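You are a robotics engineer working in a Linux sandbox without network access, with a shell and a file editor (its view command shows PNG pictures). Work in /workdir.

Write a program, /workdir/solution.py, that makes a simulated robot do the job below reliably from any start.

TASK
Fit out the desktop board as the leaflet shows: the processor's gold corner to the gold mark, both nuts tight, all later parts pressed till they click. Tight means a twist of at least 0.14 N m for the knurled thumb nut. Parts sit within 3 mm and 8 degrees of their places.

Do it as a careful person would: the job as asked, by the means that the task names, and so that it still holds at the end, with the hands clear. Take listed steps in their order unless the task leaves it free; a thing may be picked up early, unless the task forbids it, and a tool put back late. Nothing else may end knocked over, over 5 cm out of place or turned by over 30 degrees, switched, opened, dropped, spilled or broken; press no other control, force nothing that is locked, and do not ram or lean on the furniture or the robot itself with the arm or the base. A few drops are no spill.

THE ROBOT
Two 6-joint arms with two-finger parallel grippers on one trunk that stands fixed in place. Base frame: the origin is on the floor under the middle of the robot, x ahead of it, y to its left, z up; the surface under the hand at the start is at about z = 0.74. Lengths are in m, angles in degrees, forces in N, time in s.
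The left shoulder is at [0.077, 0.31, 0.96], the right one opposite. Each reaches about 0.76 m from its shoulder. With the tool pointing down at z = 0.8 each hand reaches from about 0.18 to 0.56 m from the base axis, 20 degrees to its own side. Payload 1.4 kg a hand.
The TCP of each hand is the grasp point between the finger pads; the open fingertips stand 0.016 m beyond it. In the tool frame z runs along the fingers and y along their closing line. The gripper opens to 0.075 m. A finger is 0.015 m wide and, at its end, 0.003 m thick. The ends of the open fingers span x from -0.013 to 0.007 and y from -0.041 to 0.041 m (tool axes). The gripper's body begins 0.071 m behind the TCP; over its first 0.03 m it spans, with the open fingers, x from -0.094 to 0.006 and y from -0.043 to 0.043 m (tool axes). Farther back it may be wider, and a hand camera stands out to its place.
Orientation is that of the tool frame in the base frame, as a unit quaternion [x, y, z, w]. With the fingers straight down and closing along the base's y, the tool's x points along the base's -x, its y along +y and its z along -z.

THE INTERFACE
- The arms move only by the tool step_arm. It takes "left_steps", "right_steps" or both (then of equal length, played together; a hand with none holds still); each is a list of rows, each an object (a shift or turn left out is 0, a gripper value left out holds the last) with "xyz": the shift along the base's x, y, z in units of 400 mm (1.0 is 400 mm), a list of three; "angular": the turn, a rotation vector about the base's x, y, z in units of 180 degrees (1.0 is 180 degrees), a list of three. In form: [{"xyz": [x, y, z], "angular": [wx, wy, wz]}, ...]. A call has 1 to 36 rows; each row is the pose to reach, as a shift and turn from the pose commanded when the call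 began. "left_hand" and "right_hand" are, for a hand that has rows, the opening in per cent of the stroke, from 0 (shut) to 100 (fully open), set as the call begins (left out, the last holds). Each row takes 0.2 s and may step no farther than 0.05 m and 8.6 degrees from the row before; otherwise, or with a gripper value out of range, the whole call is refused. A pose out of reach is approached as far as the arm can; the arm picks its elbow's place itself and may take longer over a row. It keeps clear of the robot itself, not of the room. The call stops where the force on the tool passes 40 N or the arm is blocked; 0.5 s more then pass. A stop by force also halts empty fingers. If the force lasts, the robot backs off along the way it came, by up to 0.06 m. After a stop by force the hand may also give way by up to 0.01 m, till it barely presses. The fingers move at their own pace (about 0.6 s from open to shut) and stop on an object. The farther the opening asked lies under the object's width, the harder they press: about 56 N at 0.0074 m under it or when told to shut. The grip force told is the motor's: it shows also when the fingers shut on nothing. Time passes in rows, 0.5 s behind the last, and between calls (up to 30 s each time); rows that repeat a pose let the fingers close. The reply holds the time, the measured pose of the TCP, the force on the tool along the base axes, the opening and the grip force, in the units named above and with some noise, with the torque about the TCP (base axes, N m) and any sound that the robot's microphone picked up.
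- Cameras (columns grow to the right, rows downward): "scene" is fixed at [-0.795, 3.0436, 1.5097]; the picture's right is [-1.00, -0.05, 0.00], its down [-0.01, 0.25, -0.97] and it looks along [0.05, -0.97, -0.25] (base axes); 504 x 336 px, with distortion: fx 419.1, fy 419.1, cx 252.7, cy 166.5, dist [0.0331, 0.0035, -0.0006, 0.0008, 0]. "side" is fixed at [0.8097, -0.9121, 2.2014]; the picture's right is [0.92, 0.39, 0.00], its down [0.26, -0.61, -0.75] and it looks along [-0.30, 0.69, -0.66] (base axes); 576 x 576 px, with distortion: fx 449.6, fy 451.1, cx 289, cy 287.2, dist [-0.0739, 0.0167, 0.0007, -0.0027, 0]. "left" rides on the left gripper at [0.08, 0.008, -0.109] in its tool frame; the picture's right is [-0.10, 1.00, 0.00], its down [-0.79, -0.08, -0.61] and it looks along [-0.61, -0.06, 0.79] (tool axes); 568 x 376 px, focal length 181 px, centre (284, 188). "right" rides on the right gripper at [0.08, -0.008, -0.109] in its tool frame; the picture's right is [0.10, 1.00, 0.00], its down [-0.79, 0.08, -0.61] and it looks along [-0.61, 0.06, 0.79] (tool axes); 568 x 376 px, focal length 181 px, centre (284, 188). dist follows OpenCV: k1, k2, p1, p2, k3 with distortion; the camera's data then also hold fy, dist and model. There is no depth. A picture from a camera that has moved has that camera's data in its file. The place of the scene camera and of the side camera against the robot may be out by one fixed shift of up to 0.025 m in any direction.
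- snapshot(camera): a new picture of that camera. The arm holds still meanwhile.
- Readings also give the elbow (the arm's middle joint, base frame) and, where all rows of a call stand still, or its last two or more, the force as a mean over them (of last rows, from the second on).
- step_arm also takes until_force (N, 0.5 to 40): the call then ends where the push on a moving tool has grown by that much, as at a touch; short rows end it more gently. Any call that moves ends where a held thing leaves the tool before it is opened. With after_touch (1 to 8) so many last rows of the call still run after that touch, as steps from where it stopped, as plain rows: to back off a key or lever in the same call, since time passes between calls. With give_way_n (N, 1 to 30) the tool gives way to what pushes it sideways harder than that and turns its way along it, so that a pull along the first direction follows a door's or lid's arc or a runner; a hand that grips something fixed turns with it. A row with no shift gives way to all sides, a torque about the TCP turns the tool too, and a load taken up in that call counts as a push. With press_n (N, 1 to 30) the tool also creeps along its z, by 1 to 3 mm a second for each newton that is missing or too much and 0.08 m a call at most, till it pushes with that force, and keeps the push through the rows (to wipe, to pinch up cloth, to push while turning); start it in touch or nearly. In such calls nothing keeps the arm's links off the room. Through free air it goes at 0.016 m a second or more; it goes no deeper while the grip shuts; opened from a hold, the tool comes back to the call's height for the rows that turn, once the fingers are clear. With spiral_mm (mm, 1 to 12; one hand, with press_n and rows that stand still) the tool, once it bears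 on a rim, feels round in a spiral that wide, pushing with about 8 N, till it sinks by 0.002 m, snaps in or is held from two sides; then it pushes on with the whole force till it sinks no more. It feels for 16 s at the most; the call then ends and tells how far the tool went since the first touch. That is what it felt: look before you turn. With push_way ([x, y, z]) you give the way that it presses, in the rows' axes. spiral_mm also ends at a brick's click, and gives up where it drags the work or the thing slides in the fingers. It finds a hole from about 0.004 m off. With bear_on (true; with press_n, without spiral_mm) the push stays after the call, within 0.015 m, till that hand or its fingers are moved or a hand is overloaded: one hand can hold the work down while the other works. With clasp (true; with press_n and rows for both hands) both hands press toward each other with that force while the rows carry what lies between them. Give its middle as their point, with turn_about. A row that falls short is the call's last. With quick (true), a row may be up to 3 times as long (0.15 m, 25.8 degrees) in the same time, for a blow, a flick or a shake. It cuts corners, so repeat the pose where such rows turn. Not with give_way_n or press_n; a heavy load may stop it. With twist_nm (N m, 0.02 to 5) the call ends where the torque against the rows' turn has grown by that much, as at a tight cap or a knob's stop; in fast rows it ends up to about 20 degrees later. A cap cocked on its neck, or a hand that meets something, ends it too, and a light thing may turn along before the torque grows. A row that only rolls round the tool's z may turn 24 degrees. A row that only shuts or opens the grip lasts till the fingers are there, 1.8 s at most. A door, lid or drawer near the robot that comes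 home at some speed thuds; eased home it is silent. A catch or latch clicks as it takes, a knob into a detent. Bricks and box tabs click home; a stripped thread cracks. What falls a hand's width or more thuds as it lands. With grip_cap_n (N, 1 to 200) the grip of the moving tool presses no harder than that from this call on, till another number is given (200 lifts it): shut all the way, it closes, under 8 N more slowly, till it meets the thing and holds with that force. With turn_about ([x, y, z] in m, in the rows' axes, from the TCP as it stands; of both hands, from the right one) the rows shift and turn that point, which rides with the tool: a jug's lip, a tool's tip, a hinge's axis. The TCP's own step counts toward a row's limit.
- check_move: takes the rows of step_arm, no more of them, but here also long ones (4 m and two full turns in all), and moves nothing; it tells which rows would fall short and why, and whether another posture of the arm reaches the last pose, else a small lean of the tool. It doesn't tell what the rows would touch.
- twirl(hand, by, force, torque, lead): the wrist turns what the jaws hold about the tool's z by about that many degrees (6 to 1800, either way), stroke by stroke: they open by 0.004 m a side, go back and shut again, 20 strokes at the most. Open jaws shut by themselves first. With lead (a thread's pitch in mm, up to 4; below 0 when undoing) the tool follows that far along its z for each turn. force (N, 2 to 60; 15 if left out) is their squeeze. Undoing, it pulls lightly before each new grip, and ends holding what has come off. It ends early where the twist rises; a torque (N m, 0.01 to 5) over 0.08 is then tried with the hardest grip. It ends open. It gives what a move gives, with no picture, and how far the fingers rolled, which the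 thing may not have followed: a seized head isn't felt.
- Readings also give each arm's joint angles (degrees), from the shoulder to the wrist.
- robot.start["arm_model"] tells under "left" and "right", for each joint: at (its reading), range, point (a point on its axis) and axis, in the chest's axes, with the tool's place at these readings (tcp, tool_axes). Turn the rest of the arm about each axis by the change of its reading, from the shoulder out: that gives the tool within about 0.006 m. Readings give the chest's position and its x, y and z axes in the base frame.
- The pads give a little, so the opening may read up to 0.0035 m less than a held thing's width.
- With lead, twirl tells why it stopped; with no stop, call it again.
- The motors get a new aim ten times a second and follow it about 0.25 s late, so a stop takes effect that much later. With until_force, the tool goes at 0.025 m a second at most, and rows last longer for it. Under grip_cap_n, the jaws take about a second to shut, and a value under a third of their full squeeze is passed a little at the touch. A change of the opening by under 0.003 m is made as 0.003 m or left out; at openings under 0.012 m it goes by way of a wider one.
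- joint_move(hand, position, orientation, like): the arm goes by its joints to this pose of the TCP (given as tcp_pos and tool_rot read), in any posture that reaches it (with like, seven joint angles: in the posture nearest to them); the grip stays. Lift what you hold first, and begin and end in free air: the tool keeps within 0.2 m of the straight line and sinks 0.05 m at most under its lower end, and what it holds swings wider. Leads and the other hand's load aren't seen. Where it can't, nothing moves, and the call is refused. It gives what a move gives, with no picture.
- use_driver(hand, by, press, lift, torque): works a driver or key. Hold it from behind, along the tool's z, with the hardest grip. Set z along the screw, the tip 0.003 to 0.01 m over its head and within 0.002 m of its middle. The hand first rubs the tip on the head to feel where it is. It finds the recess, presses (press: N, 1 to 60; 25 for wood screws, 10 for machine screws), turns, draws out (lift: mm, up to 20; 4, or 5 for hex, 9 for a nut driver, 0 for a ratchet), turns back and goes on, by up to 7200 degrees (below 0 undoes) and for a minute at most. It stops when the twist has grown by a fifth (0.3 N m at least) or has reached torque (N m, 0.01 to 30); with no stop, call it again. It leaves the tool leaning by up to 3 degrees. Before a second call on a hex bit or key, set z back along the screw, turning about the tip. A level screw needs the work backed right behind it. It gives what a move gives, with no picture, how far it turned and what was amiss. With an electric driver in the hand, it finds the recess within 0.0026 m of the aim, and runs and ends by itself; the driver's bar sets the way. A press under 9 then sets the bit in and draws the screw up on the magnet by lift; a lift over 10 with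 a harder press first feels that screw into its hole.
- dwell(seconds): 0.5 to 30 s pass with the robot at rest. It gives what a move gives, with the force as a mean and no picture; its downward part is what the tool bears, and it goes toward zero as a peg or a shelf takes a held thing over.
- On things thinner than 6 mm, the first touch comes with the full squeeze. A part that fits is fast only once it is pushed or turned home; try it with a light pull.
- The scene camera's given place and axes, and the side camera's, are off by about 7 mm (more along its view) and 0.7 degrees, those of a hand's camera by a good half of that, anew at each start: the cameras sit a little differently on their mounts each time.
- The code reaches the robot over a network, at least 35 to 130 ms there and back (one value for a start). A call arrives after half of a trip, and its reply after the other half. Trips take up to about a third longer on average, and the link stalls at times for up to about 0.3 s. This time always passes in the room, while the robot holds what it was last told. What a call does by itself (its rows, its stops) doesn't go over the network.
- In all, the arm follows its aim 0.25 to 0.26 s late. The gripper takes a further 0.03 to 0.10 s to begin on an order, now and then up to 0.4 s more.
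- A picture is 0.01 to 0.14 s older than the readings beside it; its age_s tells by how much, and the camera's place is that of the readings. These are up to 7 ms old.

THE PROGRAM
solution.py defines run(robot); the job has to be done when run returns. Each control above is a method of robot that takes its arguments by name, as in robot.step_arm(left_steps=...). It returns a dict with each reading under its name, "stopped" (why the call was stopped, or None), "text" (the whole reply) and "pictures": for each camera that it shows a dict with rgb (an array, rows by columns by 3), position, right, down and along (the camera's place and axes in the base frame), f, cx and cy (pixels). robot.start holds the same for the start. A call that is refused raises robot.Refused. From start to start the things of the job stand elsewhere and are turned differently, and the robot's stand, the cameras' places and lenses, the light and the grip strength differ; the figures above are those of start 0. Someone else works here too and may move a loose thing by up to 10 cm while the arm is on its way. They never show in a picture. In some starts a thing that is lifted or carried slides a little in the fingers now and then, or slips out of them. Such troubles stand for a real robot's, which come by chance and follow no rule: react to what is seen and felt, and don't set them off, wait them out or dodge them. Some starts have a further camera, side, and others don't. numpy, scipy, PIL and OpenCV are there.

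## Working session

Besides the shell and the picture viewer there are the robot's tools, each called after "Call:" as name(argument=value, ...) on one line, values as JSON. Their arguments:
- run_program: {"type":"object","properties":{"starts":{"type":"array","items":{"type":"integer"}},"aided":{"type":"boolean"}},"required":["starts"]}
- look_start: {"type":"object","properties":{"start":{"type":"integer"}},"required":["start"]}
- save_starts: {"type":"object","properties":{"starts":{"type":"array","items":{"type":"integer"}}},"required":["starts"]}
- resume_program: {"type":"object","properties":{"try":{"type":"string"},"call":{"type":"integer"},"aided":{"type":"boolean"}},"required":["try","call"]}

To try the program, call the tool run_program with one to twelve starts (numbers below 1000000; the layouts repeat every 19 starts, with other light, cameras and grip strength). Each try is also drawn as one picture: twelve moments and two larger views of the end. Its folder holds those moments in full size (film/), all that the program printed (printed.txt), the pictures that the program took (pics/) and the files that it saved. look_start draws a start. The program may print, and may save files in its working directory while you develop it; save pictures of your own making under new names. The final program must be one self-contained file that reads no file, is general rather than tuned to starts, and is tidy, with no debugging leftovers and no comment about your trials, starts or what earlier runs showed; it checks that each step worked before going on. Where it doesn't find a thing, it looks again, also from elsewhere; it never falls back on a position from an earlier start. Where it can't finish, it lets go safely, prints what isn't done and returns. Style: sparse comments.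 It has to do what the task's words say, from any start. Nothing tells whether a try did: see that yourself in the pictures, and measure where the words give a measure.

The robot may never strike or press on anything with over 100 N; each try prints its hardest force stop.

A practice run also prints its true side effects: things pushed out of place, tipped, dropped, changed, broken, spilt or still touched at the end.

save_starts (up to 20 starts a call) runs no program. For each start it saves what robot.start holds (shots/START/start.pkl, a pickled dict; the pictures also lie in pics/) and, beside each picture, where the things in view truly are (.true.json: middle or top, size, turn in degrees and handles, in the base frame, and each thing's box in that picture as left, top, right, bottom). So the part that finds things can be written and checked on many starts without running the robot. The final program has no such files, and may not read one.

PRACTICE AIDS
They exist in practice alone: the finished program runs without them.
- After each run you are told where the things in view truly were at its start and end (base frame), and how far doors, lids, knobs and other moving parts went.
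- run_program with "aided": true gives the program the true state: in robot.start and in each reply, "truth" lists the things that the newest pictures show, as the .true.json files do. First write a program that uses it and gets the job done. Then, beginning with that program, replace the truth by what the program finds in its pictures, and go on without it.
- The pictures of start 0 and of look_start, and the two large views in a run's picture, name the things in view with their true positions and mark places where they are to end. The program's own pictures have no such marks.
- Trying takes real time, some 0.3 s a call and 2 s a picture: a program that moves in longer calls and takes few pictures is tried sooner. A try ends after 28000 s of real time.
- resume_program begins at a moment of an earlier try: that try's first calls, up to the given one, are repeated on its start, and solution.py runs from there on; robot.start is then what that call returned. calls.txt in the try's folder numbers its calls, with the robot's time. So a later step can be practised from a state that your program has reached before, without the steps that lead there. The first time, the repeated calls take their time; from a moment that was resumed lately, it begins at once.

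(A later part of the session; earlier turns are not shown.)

View /workdir/v/a.png

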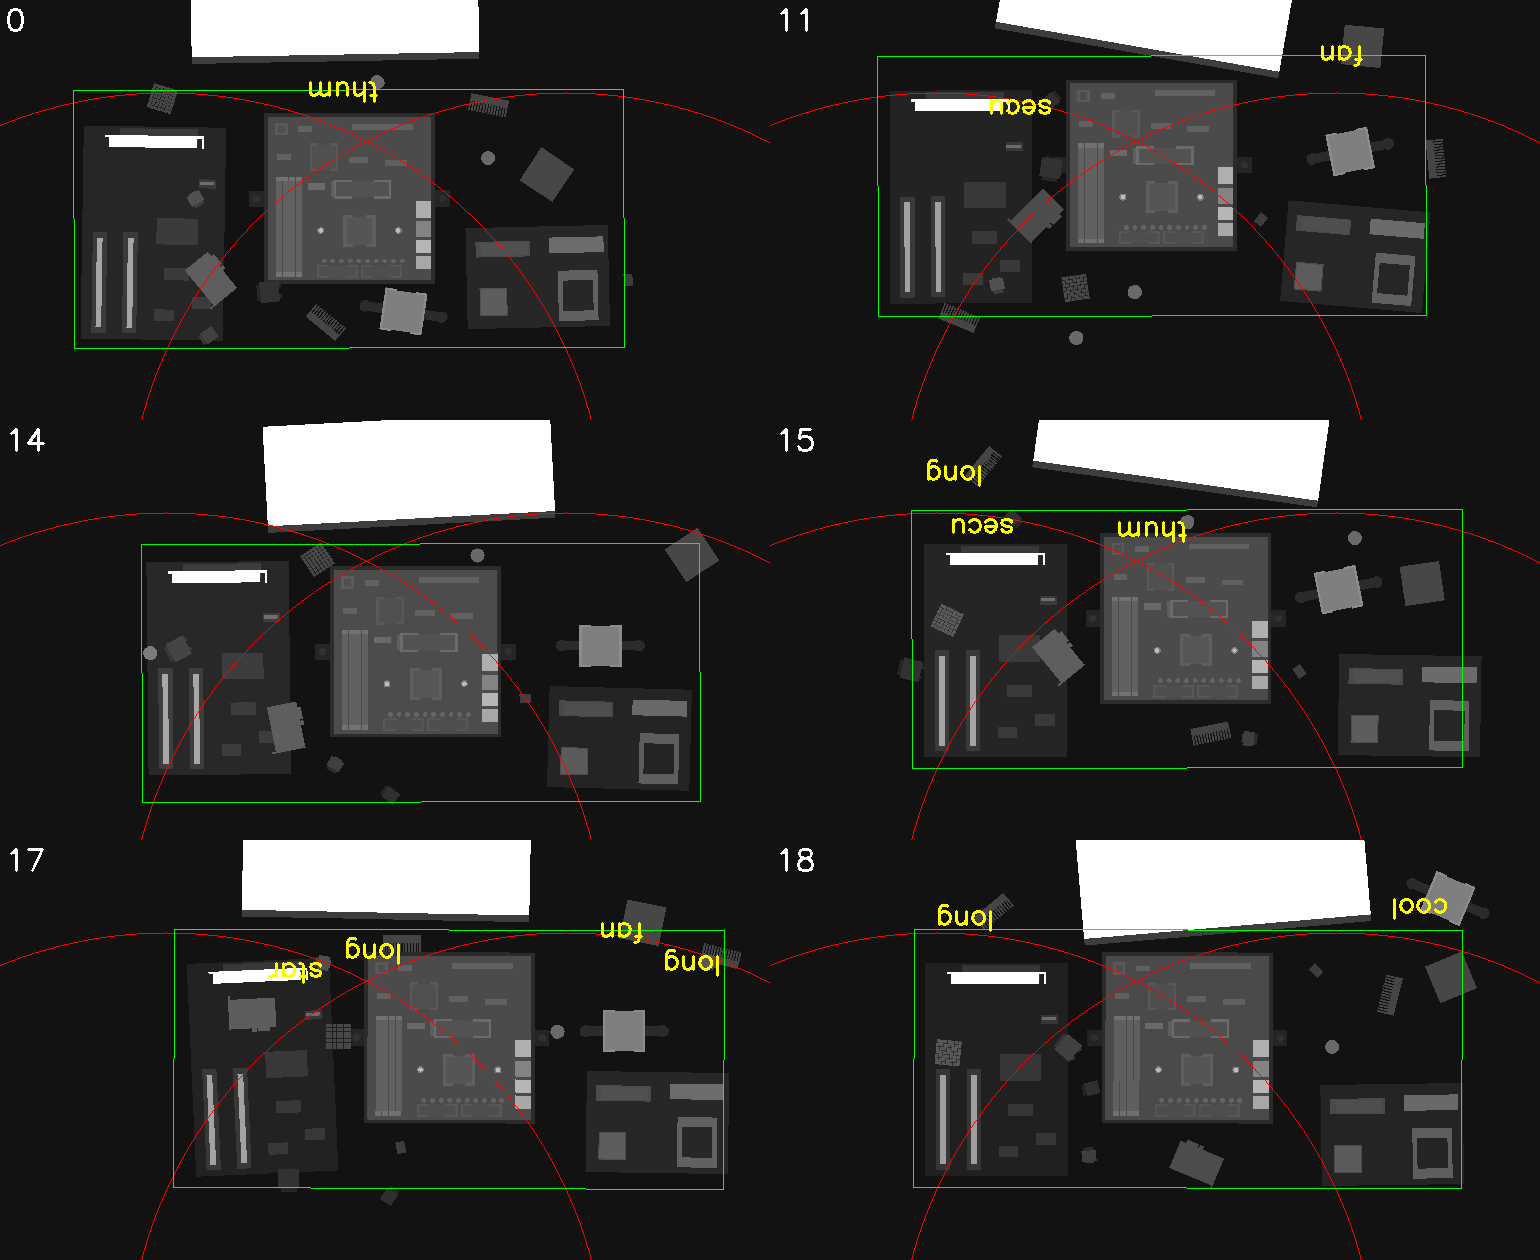

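```bash
cd /workdir && python3 tools/ev.py 049_start149 905 990 "examine,again,drag,SLIP,peck" | head -14; cat src/i_kinds.py | sed -n 60,106p; cat src/m_hand.py
```

```text
906 peck -2.1 [-4.9 11.6 7.6 1.3 .4 -.1] 11.3 E?
920 SLIP buzzer at[669 130 772] z[0 .02 1] y[.49 .87 -.01]
935 ex ((.62 .78 .50) (.57 .73 .56) (.37 .50 .59) (.36 .56 .53)) [732 55 745] z[.93 .37 -.04] y[.37 -.93 -.05] E?
935 drag left 77 at[731 56 766] z[.79 -.35 -.5] y[.61 .48 .63] [-38.6 81.3 0] 0
937 again .24/.35/1.0 [1.9 1.1 .9 0 -.1 0] E?
941 ex ((.76 .69 .48) (.80 .59 .41) (.42 .44 .49) (.35 .45 .40)) [732 55 745] z[.92 .39 0] y[.39 -.92 -.01] E?
941 drag left 82 at[729 57 765] z[.59 -.56 -.58] y[.53 -.28 .8] [-16.2 88.5 0] 0
944 again .36/.47/1.0 [.4 -.5 .5 .1 -.2 -1] E?
948 ex ((.78 .80 .37) (.57 .75 .44) (.51 .61 .47) (.43 .49 .46) (.38 .54 .47)) [732 56 745] z[.93 .38 0] y[.38 -.9
948 drag left 84 at[731 57 766] z[.79 -.35 -.5] y[.61 .48 .63] [-38.7 81.3 0] 0
950 again .27/.35/1.0 [1 -.3 .5 0 -.1 -.3] E?
954 ex ((.82 .84 .42) (.49 .85 .52) (.51 .77 .46) (.30 .51 .52) (.28 .44 .55)) [732 56 745] z[.95 .32 0] y[.32 -.9
954 drag left 88 at[731 56 766] z[.79 -.35 -.5] y[.61 .48 .63] [-38.6 81.3 0] 0
956 again .22/.37/1.0 [1.2 1 .1 -.1 .2 .4] E?
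        drop = ((self.model.corners - self.model.middle) @ R[2]).min()
        R = rz(yaw) @ R
        return pose(R, at - drop * Z - R @ self.model.middle)


def leaflet():
    return [
        [Kind('processor', processor(), [(*SOCKET, 3)], 1, 2.7, 'up |', [box(40, 40, (0, 7), SILVER)])],
        [Kind('socket frame', socket_frame(), [(*SOCKET, 0)], 2, 5.7, 'up |', [box(74, 58, (0, 8), RED)])],
        [Kind('cooler', cooler(), [(*SOCKET, 10)], 2, 17.5, 'up | front')],
        [Kind('thumb nut', nut(), [(*at, 17) for at in STUDS], 0, 14.5, 'up | front down')],
        [Kind('fan', fan(), [(*SOCKET, 40)], 4, 3.5, 'up | down')],
        [Kind('square heat sink', square_sink(), [(62, 38, 1.5)], 4, 2.5, 'up | front down', [box(36, 36, (0, 15), GOLD)]),
         Kind('long heat sink', long_sink(), [(-109, 18, 1), (-109, -48, 1)], 2, 2.5, 'front | up down', [box(14, 56, (0, 24), GREY)],
              plain=long_sink_outline())],
        [Kind('clock cell', cell(), [(18, 50, 1)], 2, 7.5, 'up | front', shown=cell_top()),
         Kind('stick drive', drive(), [(14, -20, 2)], 1, 7, 'up |', leans=LEANS)],
        [Kind('drive heat sink', drive_sink(), [(14, -20, 5.5)], 2, 3.5, 'up | front', leans=LEANS)],
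        [Kind('memory stick', memory(), [(-42, 86, 1.5), (-42, 106, 1.5)], 1, 4.5, 'up | left right')],
        [Kind('security module', security(), [(104, 66, 1.2)], 2, 5, 'front | up left down', None, DIAGONALS),
         Kind('buzzer', buzzer(), [(104, 102, 1)], 0, 3.3, 'front | up down'),
         Kind('start button', start_button(), [(62, 98, 1.2)], 2, 5, 'front | up left down', None, DIAGONALS),
         Kind('wireless module', wireless(), [(58, -14, 1.2)], 2, 5, 'front | up left', None, DIAGONALS)],
        [Kind('network card', network_card(), [(54, -70, 1.2)], 1, 5, 'front | back up', tab=3)],
        [Kind('video card', video_card(), [(108, -50, 1.2)], 1, 5, 'up | front back', tab=2)]]


class Part:
    """One part: its pose, if known. Its state is home, loose, held, astray on the board, or seated."""

    def __init__(self, kind, number):
        self.kind, self.model, homes = kind, kind.model, HOMES.get(kind.name)
        self.home, self.state = homes and (homes[0], homes[1 + number]), 'home' if homes else 'loose'
        self.T, self.last, self.trust, self.fast, self.spent = None, None, 0, False, 0
        self.seat, self.turns, self.decoys, self.pressed = kind.seats[number], 0, [], []
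        self.presses, self.layings, self.fetches, self.misses, self.drags = 0, 0, 0, 0, [0, 0]

    def lose(self, place):
        self.T, self.last, self.state, self.trust = None, place, 'loose', 0

    @property
    def sight(self):
        return self.kind.at_home if self.state == 'home' else self.kind

    @property
    def middle(self):
        return apply(self.T, self.model.middle)


# ---------------------------------------------------------------- moving a hand

SHUT, SHOULDER = 0.00005, np.eye(6)[1]


class Stuck(Exception):
    """A step can't be finished."""


class Slipped(Exception):
    """A part has left the fingers."""

    def __init__(self, hand):
        super().__init__()
        self.hand = hand


class Hand(Arm):
    """An arm with its gripper, camera and load, in true terms."""

    RUN = DEG * np.array([1.2, 2.5, 2.2, 2.2, 2, 2])
    SIGNS = np.array(list(itertools.product((1, -1), repeat=6)))
    ROOM = 0.018

    def __init__(self, robot, side, cal):
        super().__init__(robot, side)
        self.cal, self.part, self.grasp, self.board = cal, None, None, None
        self.droop, self.runs, self.unsure, self.cast = np.zeros(6), 0, 0, np.ones(3)
        self.parking = ik(side, pose(pointing(35 * SIDE[side] * DEG), (0.27, 0.45 * SIDE[side], 0.98)))[0]

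    @property
    def tool(self):
        return self.cal.tool(self.side, self.q, self.lag)

    def tools(self, path):
        """The tool's poses along a path of readings."""
        return self.cal.tool(self.side, path)

    @property
    def load(self):
        """The pose of the held part."""
        return self.tool @ self.grasp.G[0]

    def balls(self, opening=None):
        balls = hand_balls(self.opening if opening is None else opening)
        if self.part is None:
            return balls
        return np.vstack([balls, np.pad(apply(self.grasp.G[0], self.part.kind.hull), ((0, 0), (0, 1)))])

    def room(self, path, terrain, opening=None, berth=0.015):
        """The distance from things and, less a berth, from the other arm, along a path of readings."""
        if len(path) > 500:
            return np.concatenate([self.room(half, terrain, opening, berth) for half in np.array_split(path, 2)])
        tools, balls, other = self.tools(path), self.balls(opening), self.other
        links = np.pad(link_balls(self.side, path), ((0, 0), (0, 0), (0, 1)), constant_values=LINK_RADIUS)
        theirs = link_balls(other.side, other.q)
        own = np.concatenate([np.dstack([apply(tools, balls[::3, :3]), np.tile(balls[::3, 3], (len(path), 1))]), links], 1)
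        gaps = np.minimum(np.minimum(*hand_distance(apply(inv(other.tool), own[..., :3]), other.opening)),
                          norm(own[..., None, :3] - theirs).min(-1) - LINK_RADIUS)
        if other.part is not None:
            gaps = np.minimum(gaps, norm(own[..., None, :3] - apply(other.tool, other.balls()[-60::3, :3])).min(-1))
        wrists = np.minimum(norm(links[:, -1:, :3] - theirs[:-2]).min(1), norm(links[:, :-2, :3] - theirs[-1]).min(1)) - 0.14
        mast = norm(own[..., :2]) - own[..., 3] - 0.09
        return np.min([terrain.headroom(tools, balls), np.minimum((gaps - own[..., 3]).min(1), wrists) - berth, mast.min(1)], 0)

    def play(self, path, opening=None, **options):
        reply = super().play(path, opening, **options)
        if self.part is not None and opening is None and (self.opening < SHUT or 'left the' in (reply['stopped'] or '')):
            raise Slipped(self)
        return reply

    def follow(self, aims, pace=1.0, **options):
        path = [self.aim]
        for aim in np.clip(aims, LOW - 1.5 * DEG, HIGH + 1.5 * DEG):
            path += self.ramp(path[-1], aim, pace)
        if abs(path[-1] - path[-2]).max() > 4 * DEG:
            path[-1:] = path[-2] + np.outer((0.6, 0.9, 1), path[-1] - path[-2])
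        return self.play(path[1:], **options)

    def drive(self, aims, **options):
        """Goes through some aims. The other hand makes way if it is idle and the robot finds it too near."""
        reply, other = self.follow(aims, **options), self.other
        if 'other arm' in reply['text'] and self.part is not None and other.part is None:
            away = (shoulder(other.side) - other.tool[:3, 3]) * (1, 1, 0)
            other.follow(other.ahead(other.line(other.tool, shifted(other.tool, 0.03 * away / norm(away) + 0.02 * Z), 0.012)))
            reply = self.follow(aims[-1:], **options)
        return reply

    def ahead(self, path):
        """The aims that lead the joints along a path against their friction."""
        sag, band = friction(self.side, path[0])
        pull, aims = np.clip((self.aim - self.q - self.droop - sag) / band, -1, 1), []
        for before, q in zip(path, path[1:]):
            pull = np.where(abs(q - before) < 0.02 * DEG, pull, np.sign(q - before))
            aims.append(self.aim_for(q, pull))
        return aims

    def aim_for(self, q, pull=0):
        sag, band = friction(self.side, q)
        return q + self.droop + sag + pull * band

    def line(self, start, end, step):
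        """Readings along the straight way between two poses."""
        change = difference(end, start)
        shares = np.linspace(0, 1, 2 + int(max(norm(change[:3]) / step, norm(change[3:]) / (5 * DEG))))
        poses = np.array([moved(start, change * share) for share in shares])
        path = self.cal.reach(self.side, poses)[0]
        fixes = [self.cal.readings(self.side, poses[k]) - path[k] for k in (0, -1)]
        return path + fixes[0] + np.outer(shares, fixes[1] - fixes[0])

    def glide(self, T, step=0.008, **options):
        path = self.line(self.tool, T, step)
        path[0] = self.q
        return self.drive(self.ahead(path), **options)

    def way_up(self, q, terrain, opening):
        """Readings from q upward to where the hand is well clear of everything: straight up, or else by the way with the most room."""
        start, balls, rises, found = self.tools(q[None])[0], self.balls(opening), np.arange(12)[:, None] * 0.015, []
        inward = (shoulder(self.side) - start[:3, 3]) * (1, 1, 0)
        for way in (Z, None, Z + 0.5 * inward, Z - start[:3, 2] * (1, 1, 0), Z + 1.5 * inward):
            if way is None:
                path = q + SHOULDER * rises / jacobian(self.side, q)[2, 1]
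                reach = path[:, 1] - LOW[1]
            else:
                path, reach = self.cal.reach(self.side, shifted(start, rises * way))
                path += q - path[0]
            tools = self.tools(path)
            clear = terrain.headroom(tools, balls) > self.ROOM + 0.002
            if clear.any() and (reach[1:clear.argmax() + 1] > 0).all():
                room = terrain.clearance(tools[:clear.argmax() + 1], balls)
                found.append((lack(room[1:], 0.014).sum() + 0.06 * (len(room) + len(found)), path[:len(room)]))
                if way is Z and room.min() > min(room[0], 0.01) - 0.001:
                    break
        return min(found, key=lambda f: f[0])[1] if found else path[:3]

    def route(self, start, goal, terrain, opening, detour):
        """Readings from start to goal that keep clear, by way of others if need be."""
        def room(*stops):
            least = self.room(np.array(stops), terrain, opening).min()
            for a, b in zip(stops, stops[1:]):
                if least > best[0]:
                    path = np.linspace(a, b, 3 + int(abs(b - a) @ (0.55, 0.55, 0.4, 0.25, 0.25, 0.15) / 0.02))
                    least = min(least, self.room(path, terrain, opening).min())
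            return least

        needed = min(self.ROOM, self.room(np.array([start, goal]), terrain, opening).min() - 0.002)
        best, chance, rise = (-1, None), np.random.default_rng(detour), DEG * np.array([0, -22, 8, 0, 0, 0])
        for size in [0] * (not detour) + list(np.linspace(0.2, 3, 70)) + list(np.linspace(0.05, 1.5, 60)):
            shake = chance.normal(size=(2, 6)) * DEG * (8, 5, 8, 10, 10, 15) * size
            ends = [start + (goal - start) * share for share in np.sort(chance.uniform(-0.1, 1.1, 2))]
            vias = np.clip(ends + rise * min(size, 1.3) + shake, np.maximum(LOW, -115 * DEG) + 8 * DEG, HIGH - 8 * DEG)
            stops = [start, *vias, goal] if size else [start, goal]
            best = max(best, (room(*stops), stops), key=lambda way: way[0])
            if best[0] > needed:
                break
        if best[0] < min(needed, 0.005):
            raise Stuck('the %s arm finds no free way' % self.side)
        return best[1]

    def travel(self, goal, terrain, opening=None):
        """Goes to a pose, or to joint readings, over everything on the way. Where the robot balks, it tries a slow detour."""
        goal = goal if goal.ndim == 1 else self.cal.readings(self.side, goal)
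        self.board = None
        for detour in range(3):
            widest, self.droop, self.runs = max(self.opening, opening or 0), np.zeros(6), 0
            up, down = self.way_up(self.q, terrain, widest), self.way_up(goal, terrain, widest)[::-1]
            across = self.route(up[-1], down[0], terrain, widest, detour)
            across = [q for a, b in zip(across, across[1:]) for q in (a + (b - a) * 3 * DEG / max(abs(b - a).max(), 6 * DEG), b)]
            aims = self.ahead([*up, *across, *down[1:]])
            if opening is not None and len(up) > 1:
                self.drive(aims[:len(up) - 1], rest=0)
                aims = aims[len(up) - 1:]
            reply = self.drive(aims, opening=opening, rest=4, pace=1 / (1 + detour))
            if self.adrift:
                self.stay()
            if not reply['stopped'] or 'out of reach' in reply['text'] and abs(self.q - goal).max() < 7 * DEG:
                return
            if 'out of reach' not in reply['text'] and detour:
                break
        raise Stuck('the %s arm met something on its way' % self.side)

    def park(self, terrain):
        if abs(self.q - self.parking).max() > 8 * DEG:
            self.travel(self.parking, terrain)

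    def run_in(self, T, terrain, way=-Z, length=0.0):
        """Comes to a pose along a way. Each joint takes a run at it, since short moves stick."""
        if self.adrift:
            self.stay()
            self.droop, self.runs = np.zeros(6), 0
        path = self.line(shifted(T, -way * length), T, 0.004)
        moving = abs(path[-1] - path[0]) > 1 * DEG
        path[:, ~moving] = path[-1, ~moving]
        trend = self.cal.readings(self.side, T) - self.cal.readings(self.side, shifted(T, -way * max(length, 0.01)))
        signs = self.SIGNS[((self.SIGNS * trend > 0) | ~(moving | (np.arange(6) == 1) & (way[2] < -0.9))).all(1)]
        runs = signs * np.maximum(self.RUN - abs(path[-1] - path[0]), 0.3 * self.RUN)
        tools = self.tools((path[0] - runs[:, None] * np.array([0.3, 0.6, 1])[:, None]).reshape(-1, 6))
        room = terrain.clearance(tools, self.balls()).reshape(len(runs), 3)
        back = tools[2::3, :3, 3] - T[:3, 3]
        cost = norm(np.cross(back, way)) + 0.5 * back @ way - 4 * np.minimum(room - (0.002, 0.004, 0.006), 0).sum(1)
        best = np.argmin(cost + (path[0, 2] - runs[:, 2] < LOW[2]))
        path += self.cal.readings(self.side, T, signs[best]) - path[-1]
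        start = path[0] - runs[best]
        path = [*np.linspace(start, path[0], 5)[1:], *path[1:][:100 * bool(length)]]
        self.drive(self.ahead([self.q, start - runs[best] * 0.2]) * 2 + [self.aim_for(q, signs[best]) for q in path], rest=3)
        note('run', self.side, path[-1], self.q, signs[best], self.aim, self.part and self.part.kind.name)
        self.runs, self.adrift = self.runs + 1, self.adrift or abs(self.droop).max() > 1.9 * DEG
        self.droop = np.clip(self.droop + np.clip(path[-1] - self.q, -1.5 * DEG, 1.5 * DEG) / min(self.runs + 1, 4), -2 * DEG, 2 * DEG)

    def bearing(self, force, point, q, pull=0):
        """The aim with which the arm, at the readings q, bears down on a point with a force."""
        return self.aim_for(q, pull) - force * jacobian(self.side, q, point)[2] / STIFFNESS

    def push(self, point, *stages):
        """Bears down lightly. Each stage gives a force and the readings at which it is meant."""
        aims = [self.aim]
        for force, q in stages:
            aims += list(aims[-1] + np.outer((0.35, 0.7, 1, 1), self.bearing(force, point, q, SHOULDER) - aims[-1]))
        self.drive(aims[1:-1])

    def press(self, forces, point, q, clicks):
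        """Presses harder and harder till there has been a click, each time briefly, as the joints may not lag for long."""
        for force in forces:
            if self.clicks == clicks:
                hard, light = np.clip([self.bearing(f, point, q, SHOULDER) for f in (force, 5)], LOW - 1.5 * DEG, HIGH + 1.5 * DEG)
                reply = self.play(self.ramp(self.aim, hard, 2.8) + [hard] * 2 + self.ramp(hard, light, 2.8), rest=1, quick=True)
                note('push', force, self.clicks - clicks)
                if reply['stopped']:
                    self.push(point, (5, q))

    def relax(self, point):
        """Takes the force off but for a light touch."""
        self.drive(np.linspace(self.aim, self.bearing(3, point, self.q), 4)[1:])

    def sink(self, height, point):
        """Lowers a point with the shoulder alone, which leaves the other joints as they are. It aims beyond, lest it stick."""
        start, goal = self.q, self.q - SHOULDER * height / jacobian(self.side, self.q, point)[2, 1]
        self.drive([self.aim_for(q, SHOULDER * pull) for q, pull in zip(np.linspace(self.q, goal, 5)[1:], (1.1, 1.25, 1.4, 1.55))])
        note('sink', '%.2f %.2f %.2f' % ((goal - start)[1] / DEG, (self.q - start)[1] / DEG, friction(self.side, goal)[1][1] / DEG))
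        return goal

    def grip(self, opening, **options):
        self.play([self.aim], opening=opening, **options)

    def shut(self):
        """Closes the fingers. Tells whether they press on something."""
        for _ in range(3):
            self.grip(0)
            if self.reply[self.side + '_finger_force'] > 15:
                return self.opening > SHUT
        return False

    def look(self):
        view, other = self.picture(), self.other
        view.other = other.tool, other.opening, link_balls(other.side, other.q)
        self.frame(view)
        return view

    def frame(self, view):
        """Places a picture's camera by the present calibration, and masks what it shows of the arms."""
        view.doubt = self.cal.predict(view)
        if view.board is not None:
            view.camera = self.cal.board @ inv(view.board)
            view.tool = view.camera @ inv(self.cal.mount(self.side))
        tool, opening, links = view.other
        view.hand = [(fingers(view.opening), view.tool), (fingers(opening), tool)]
        corners = 0.04 * np.array(list(itertools.product((-1, 1), repeat=3)))
        bodies = bodies_of([(palm(opening), tool), (CAMERA_CASE, tool)]) + [centre + corners for centre in links]
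        view.arm = [body for body in bodies if apply(inv(view.camera), body)[:, 2].min() > 0]
        view.palm = outline_mask(view.camera, bodies_of([(palm(view.opening), view.tool)]), 3)
        view.blocked = view.palm | outline_mask(view.camera, view.arm, 3)
        balance(view, self.cast, self.cal.board)
        self.cast = view.gain
```

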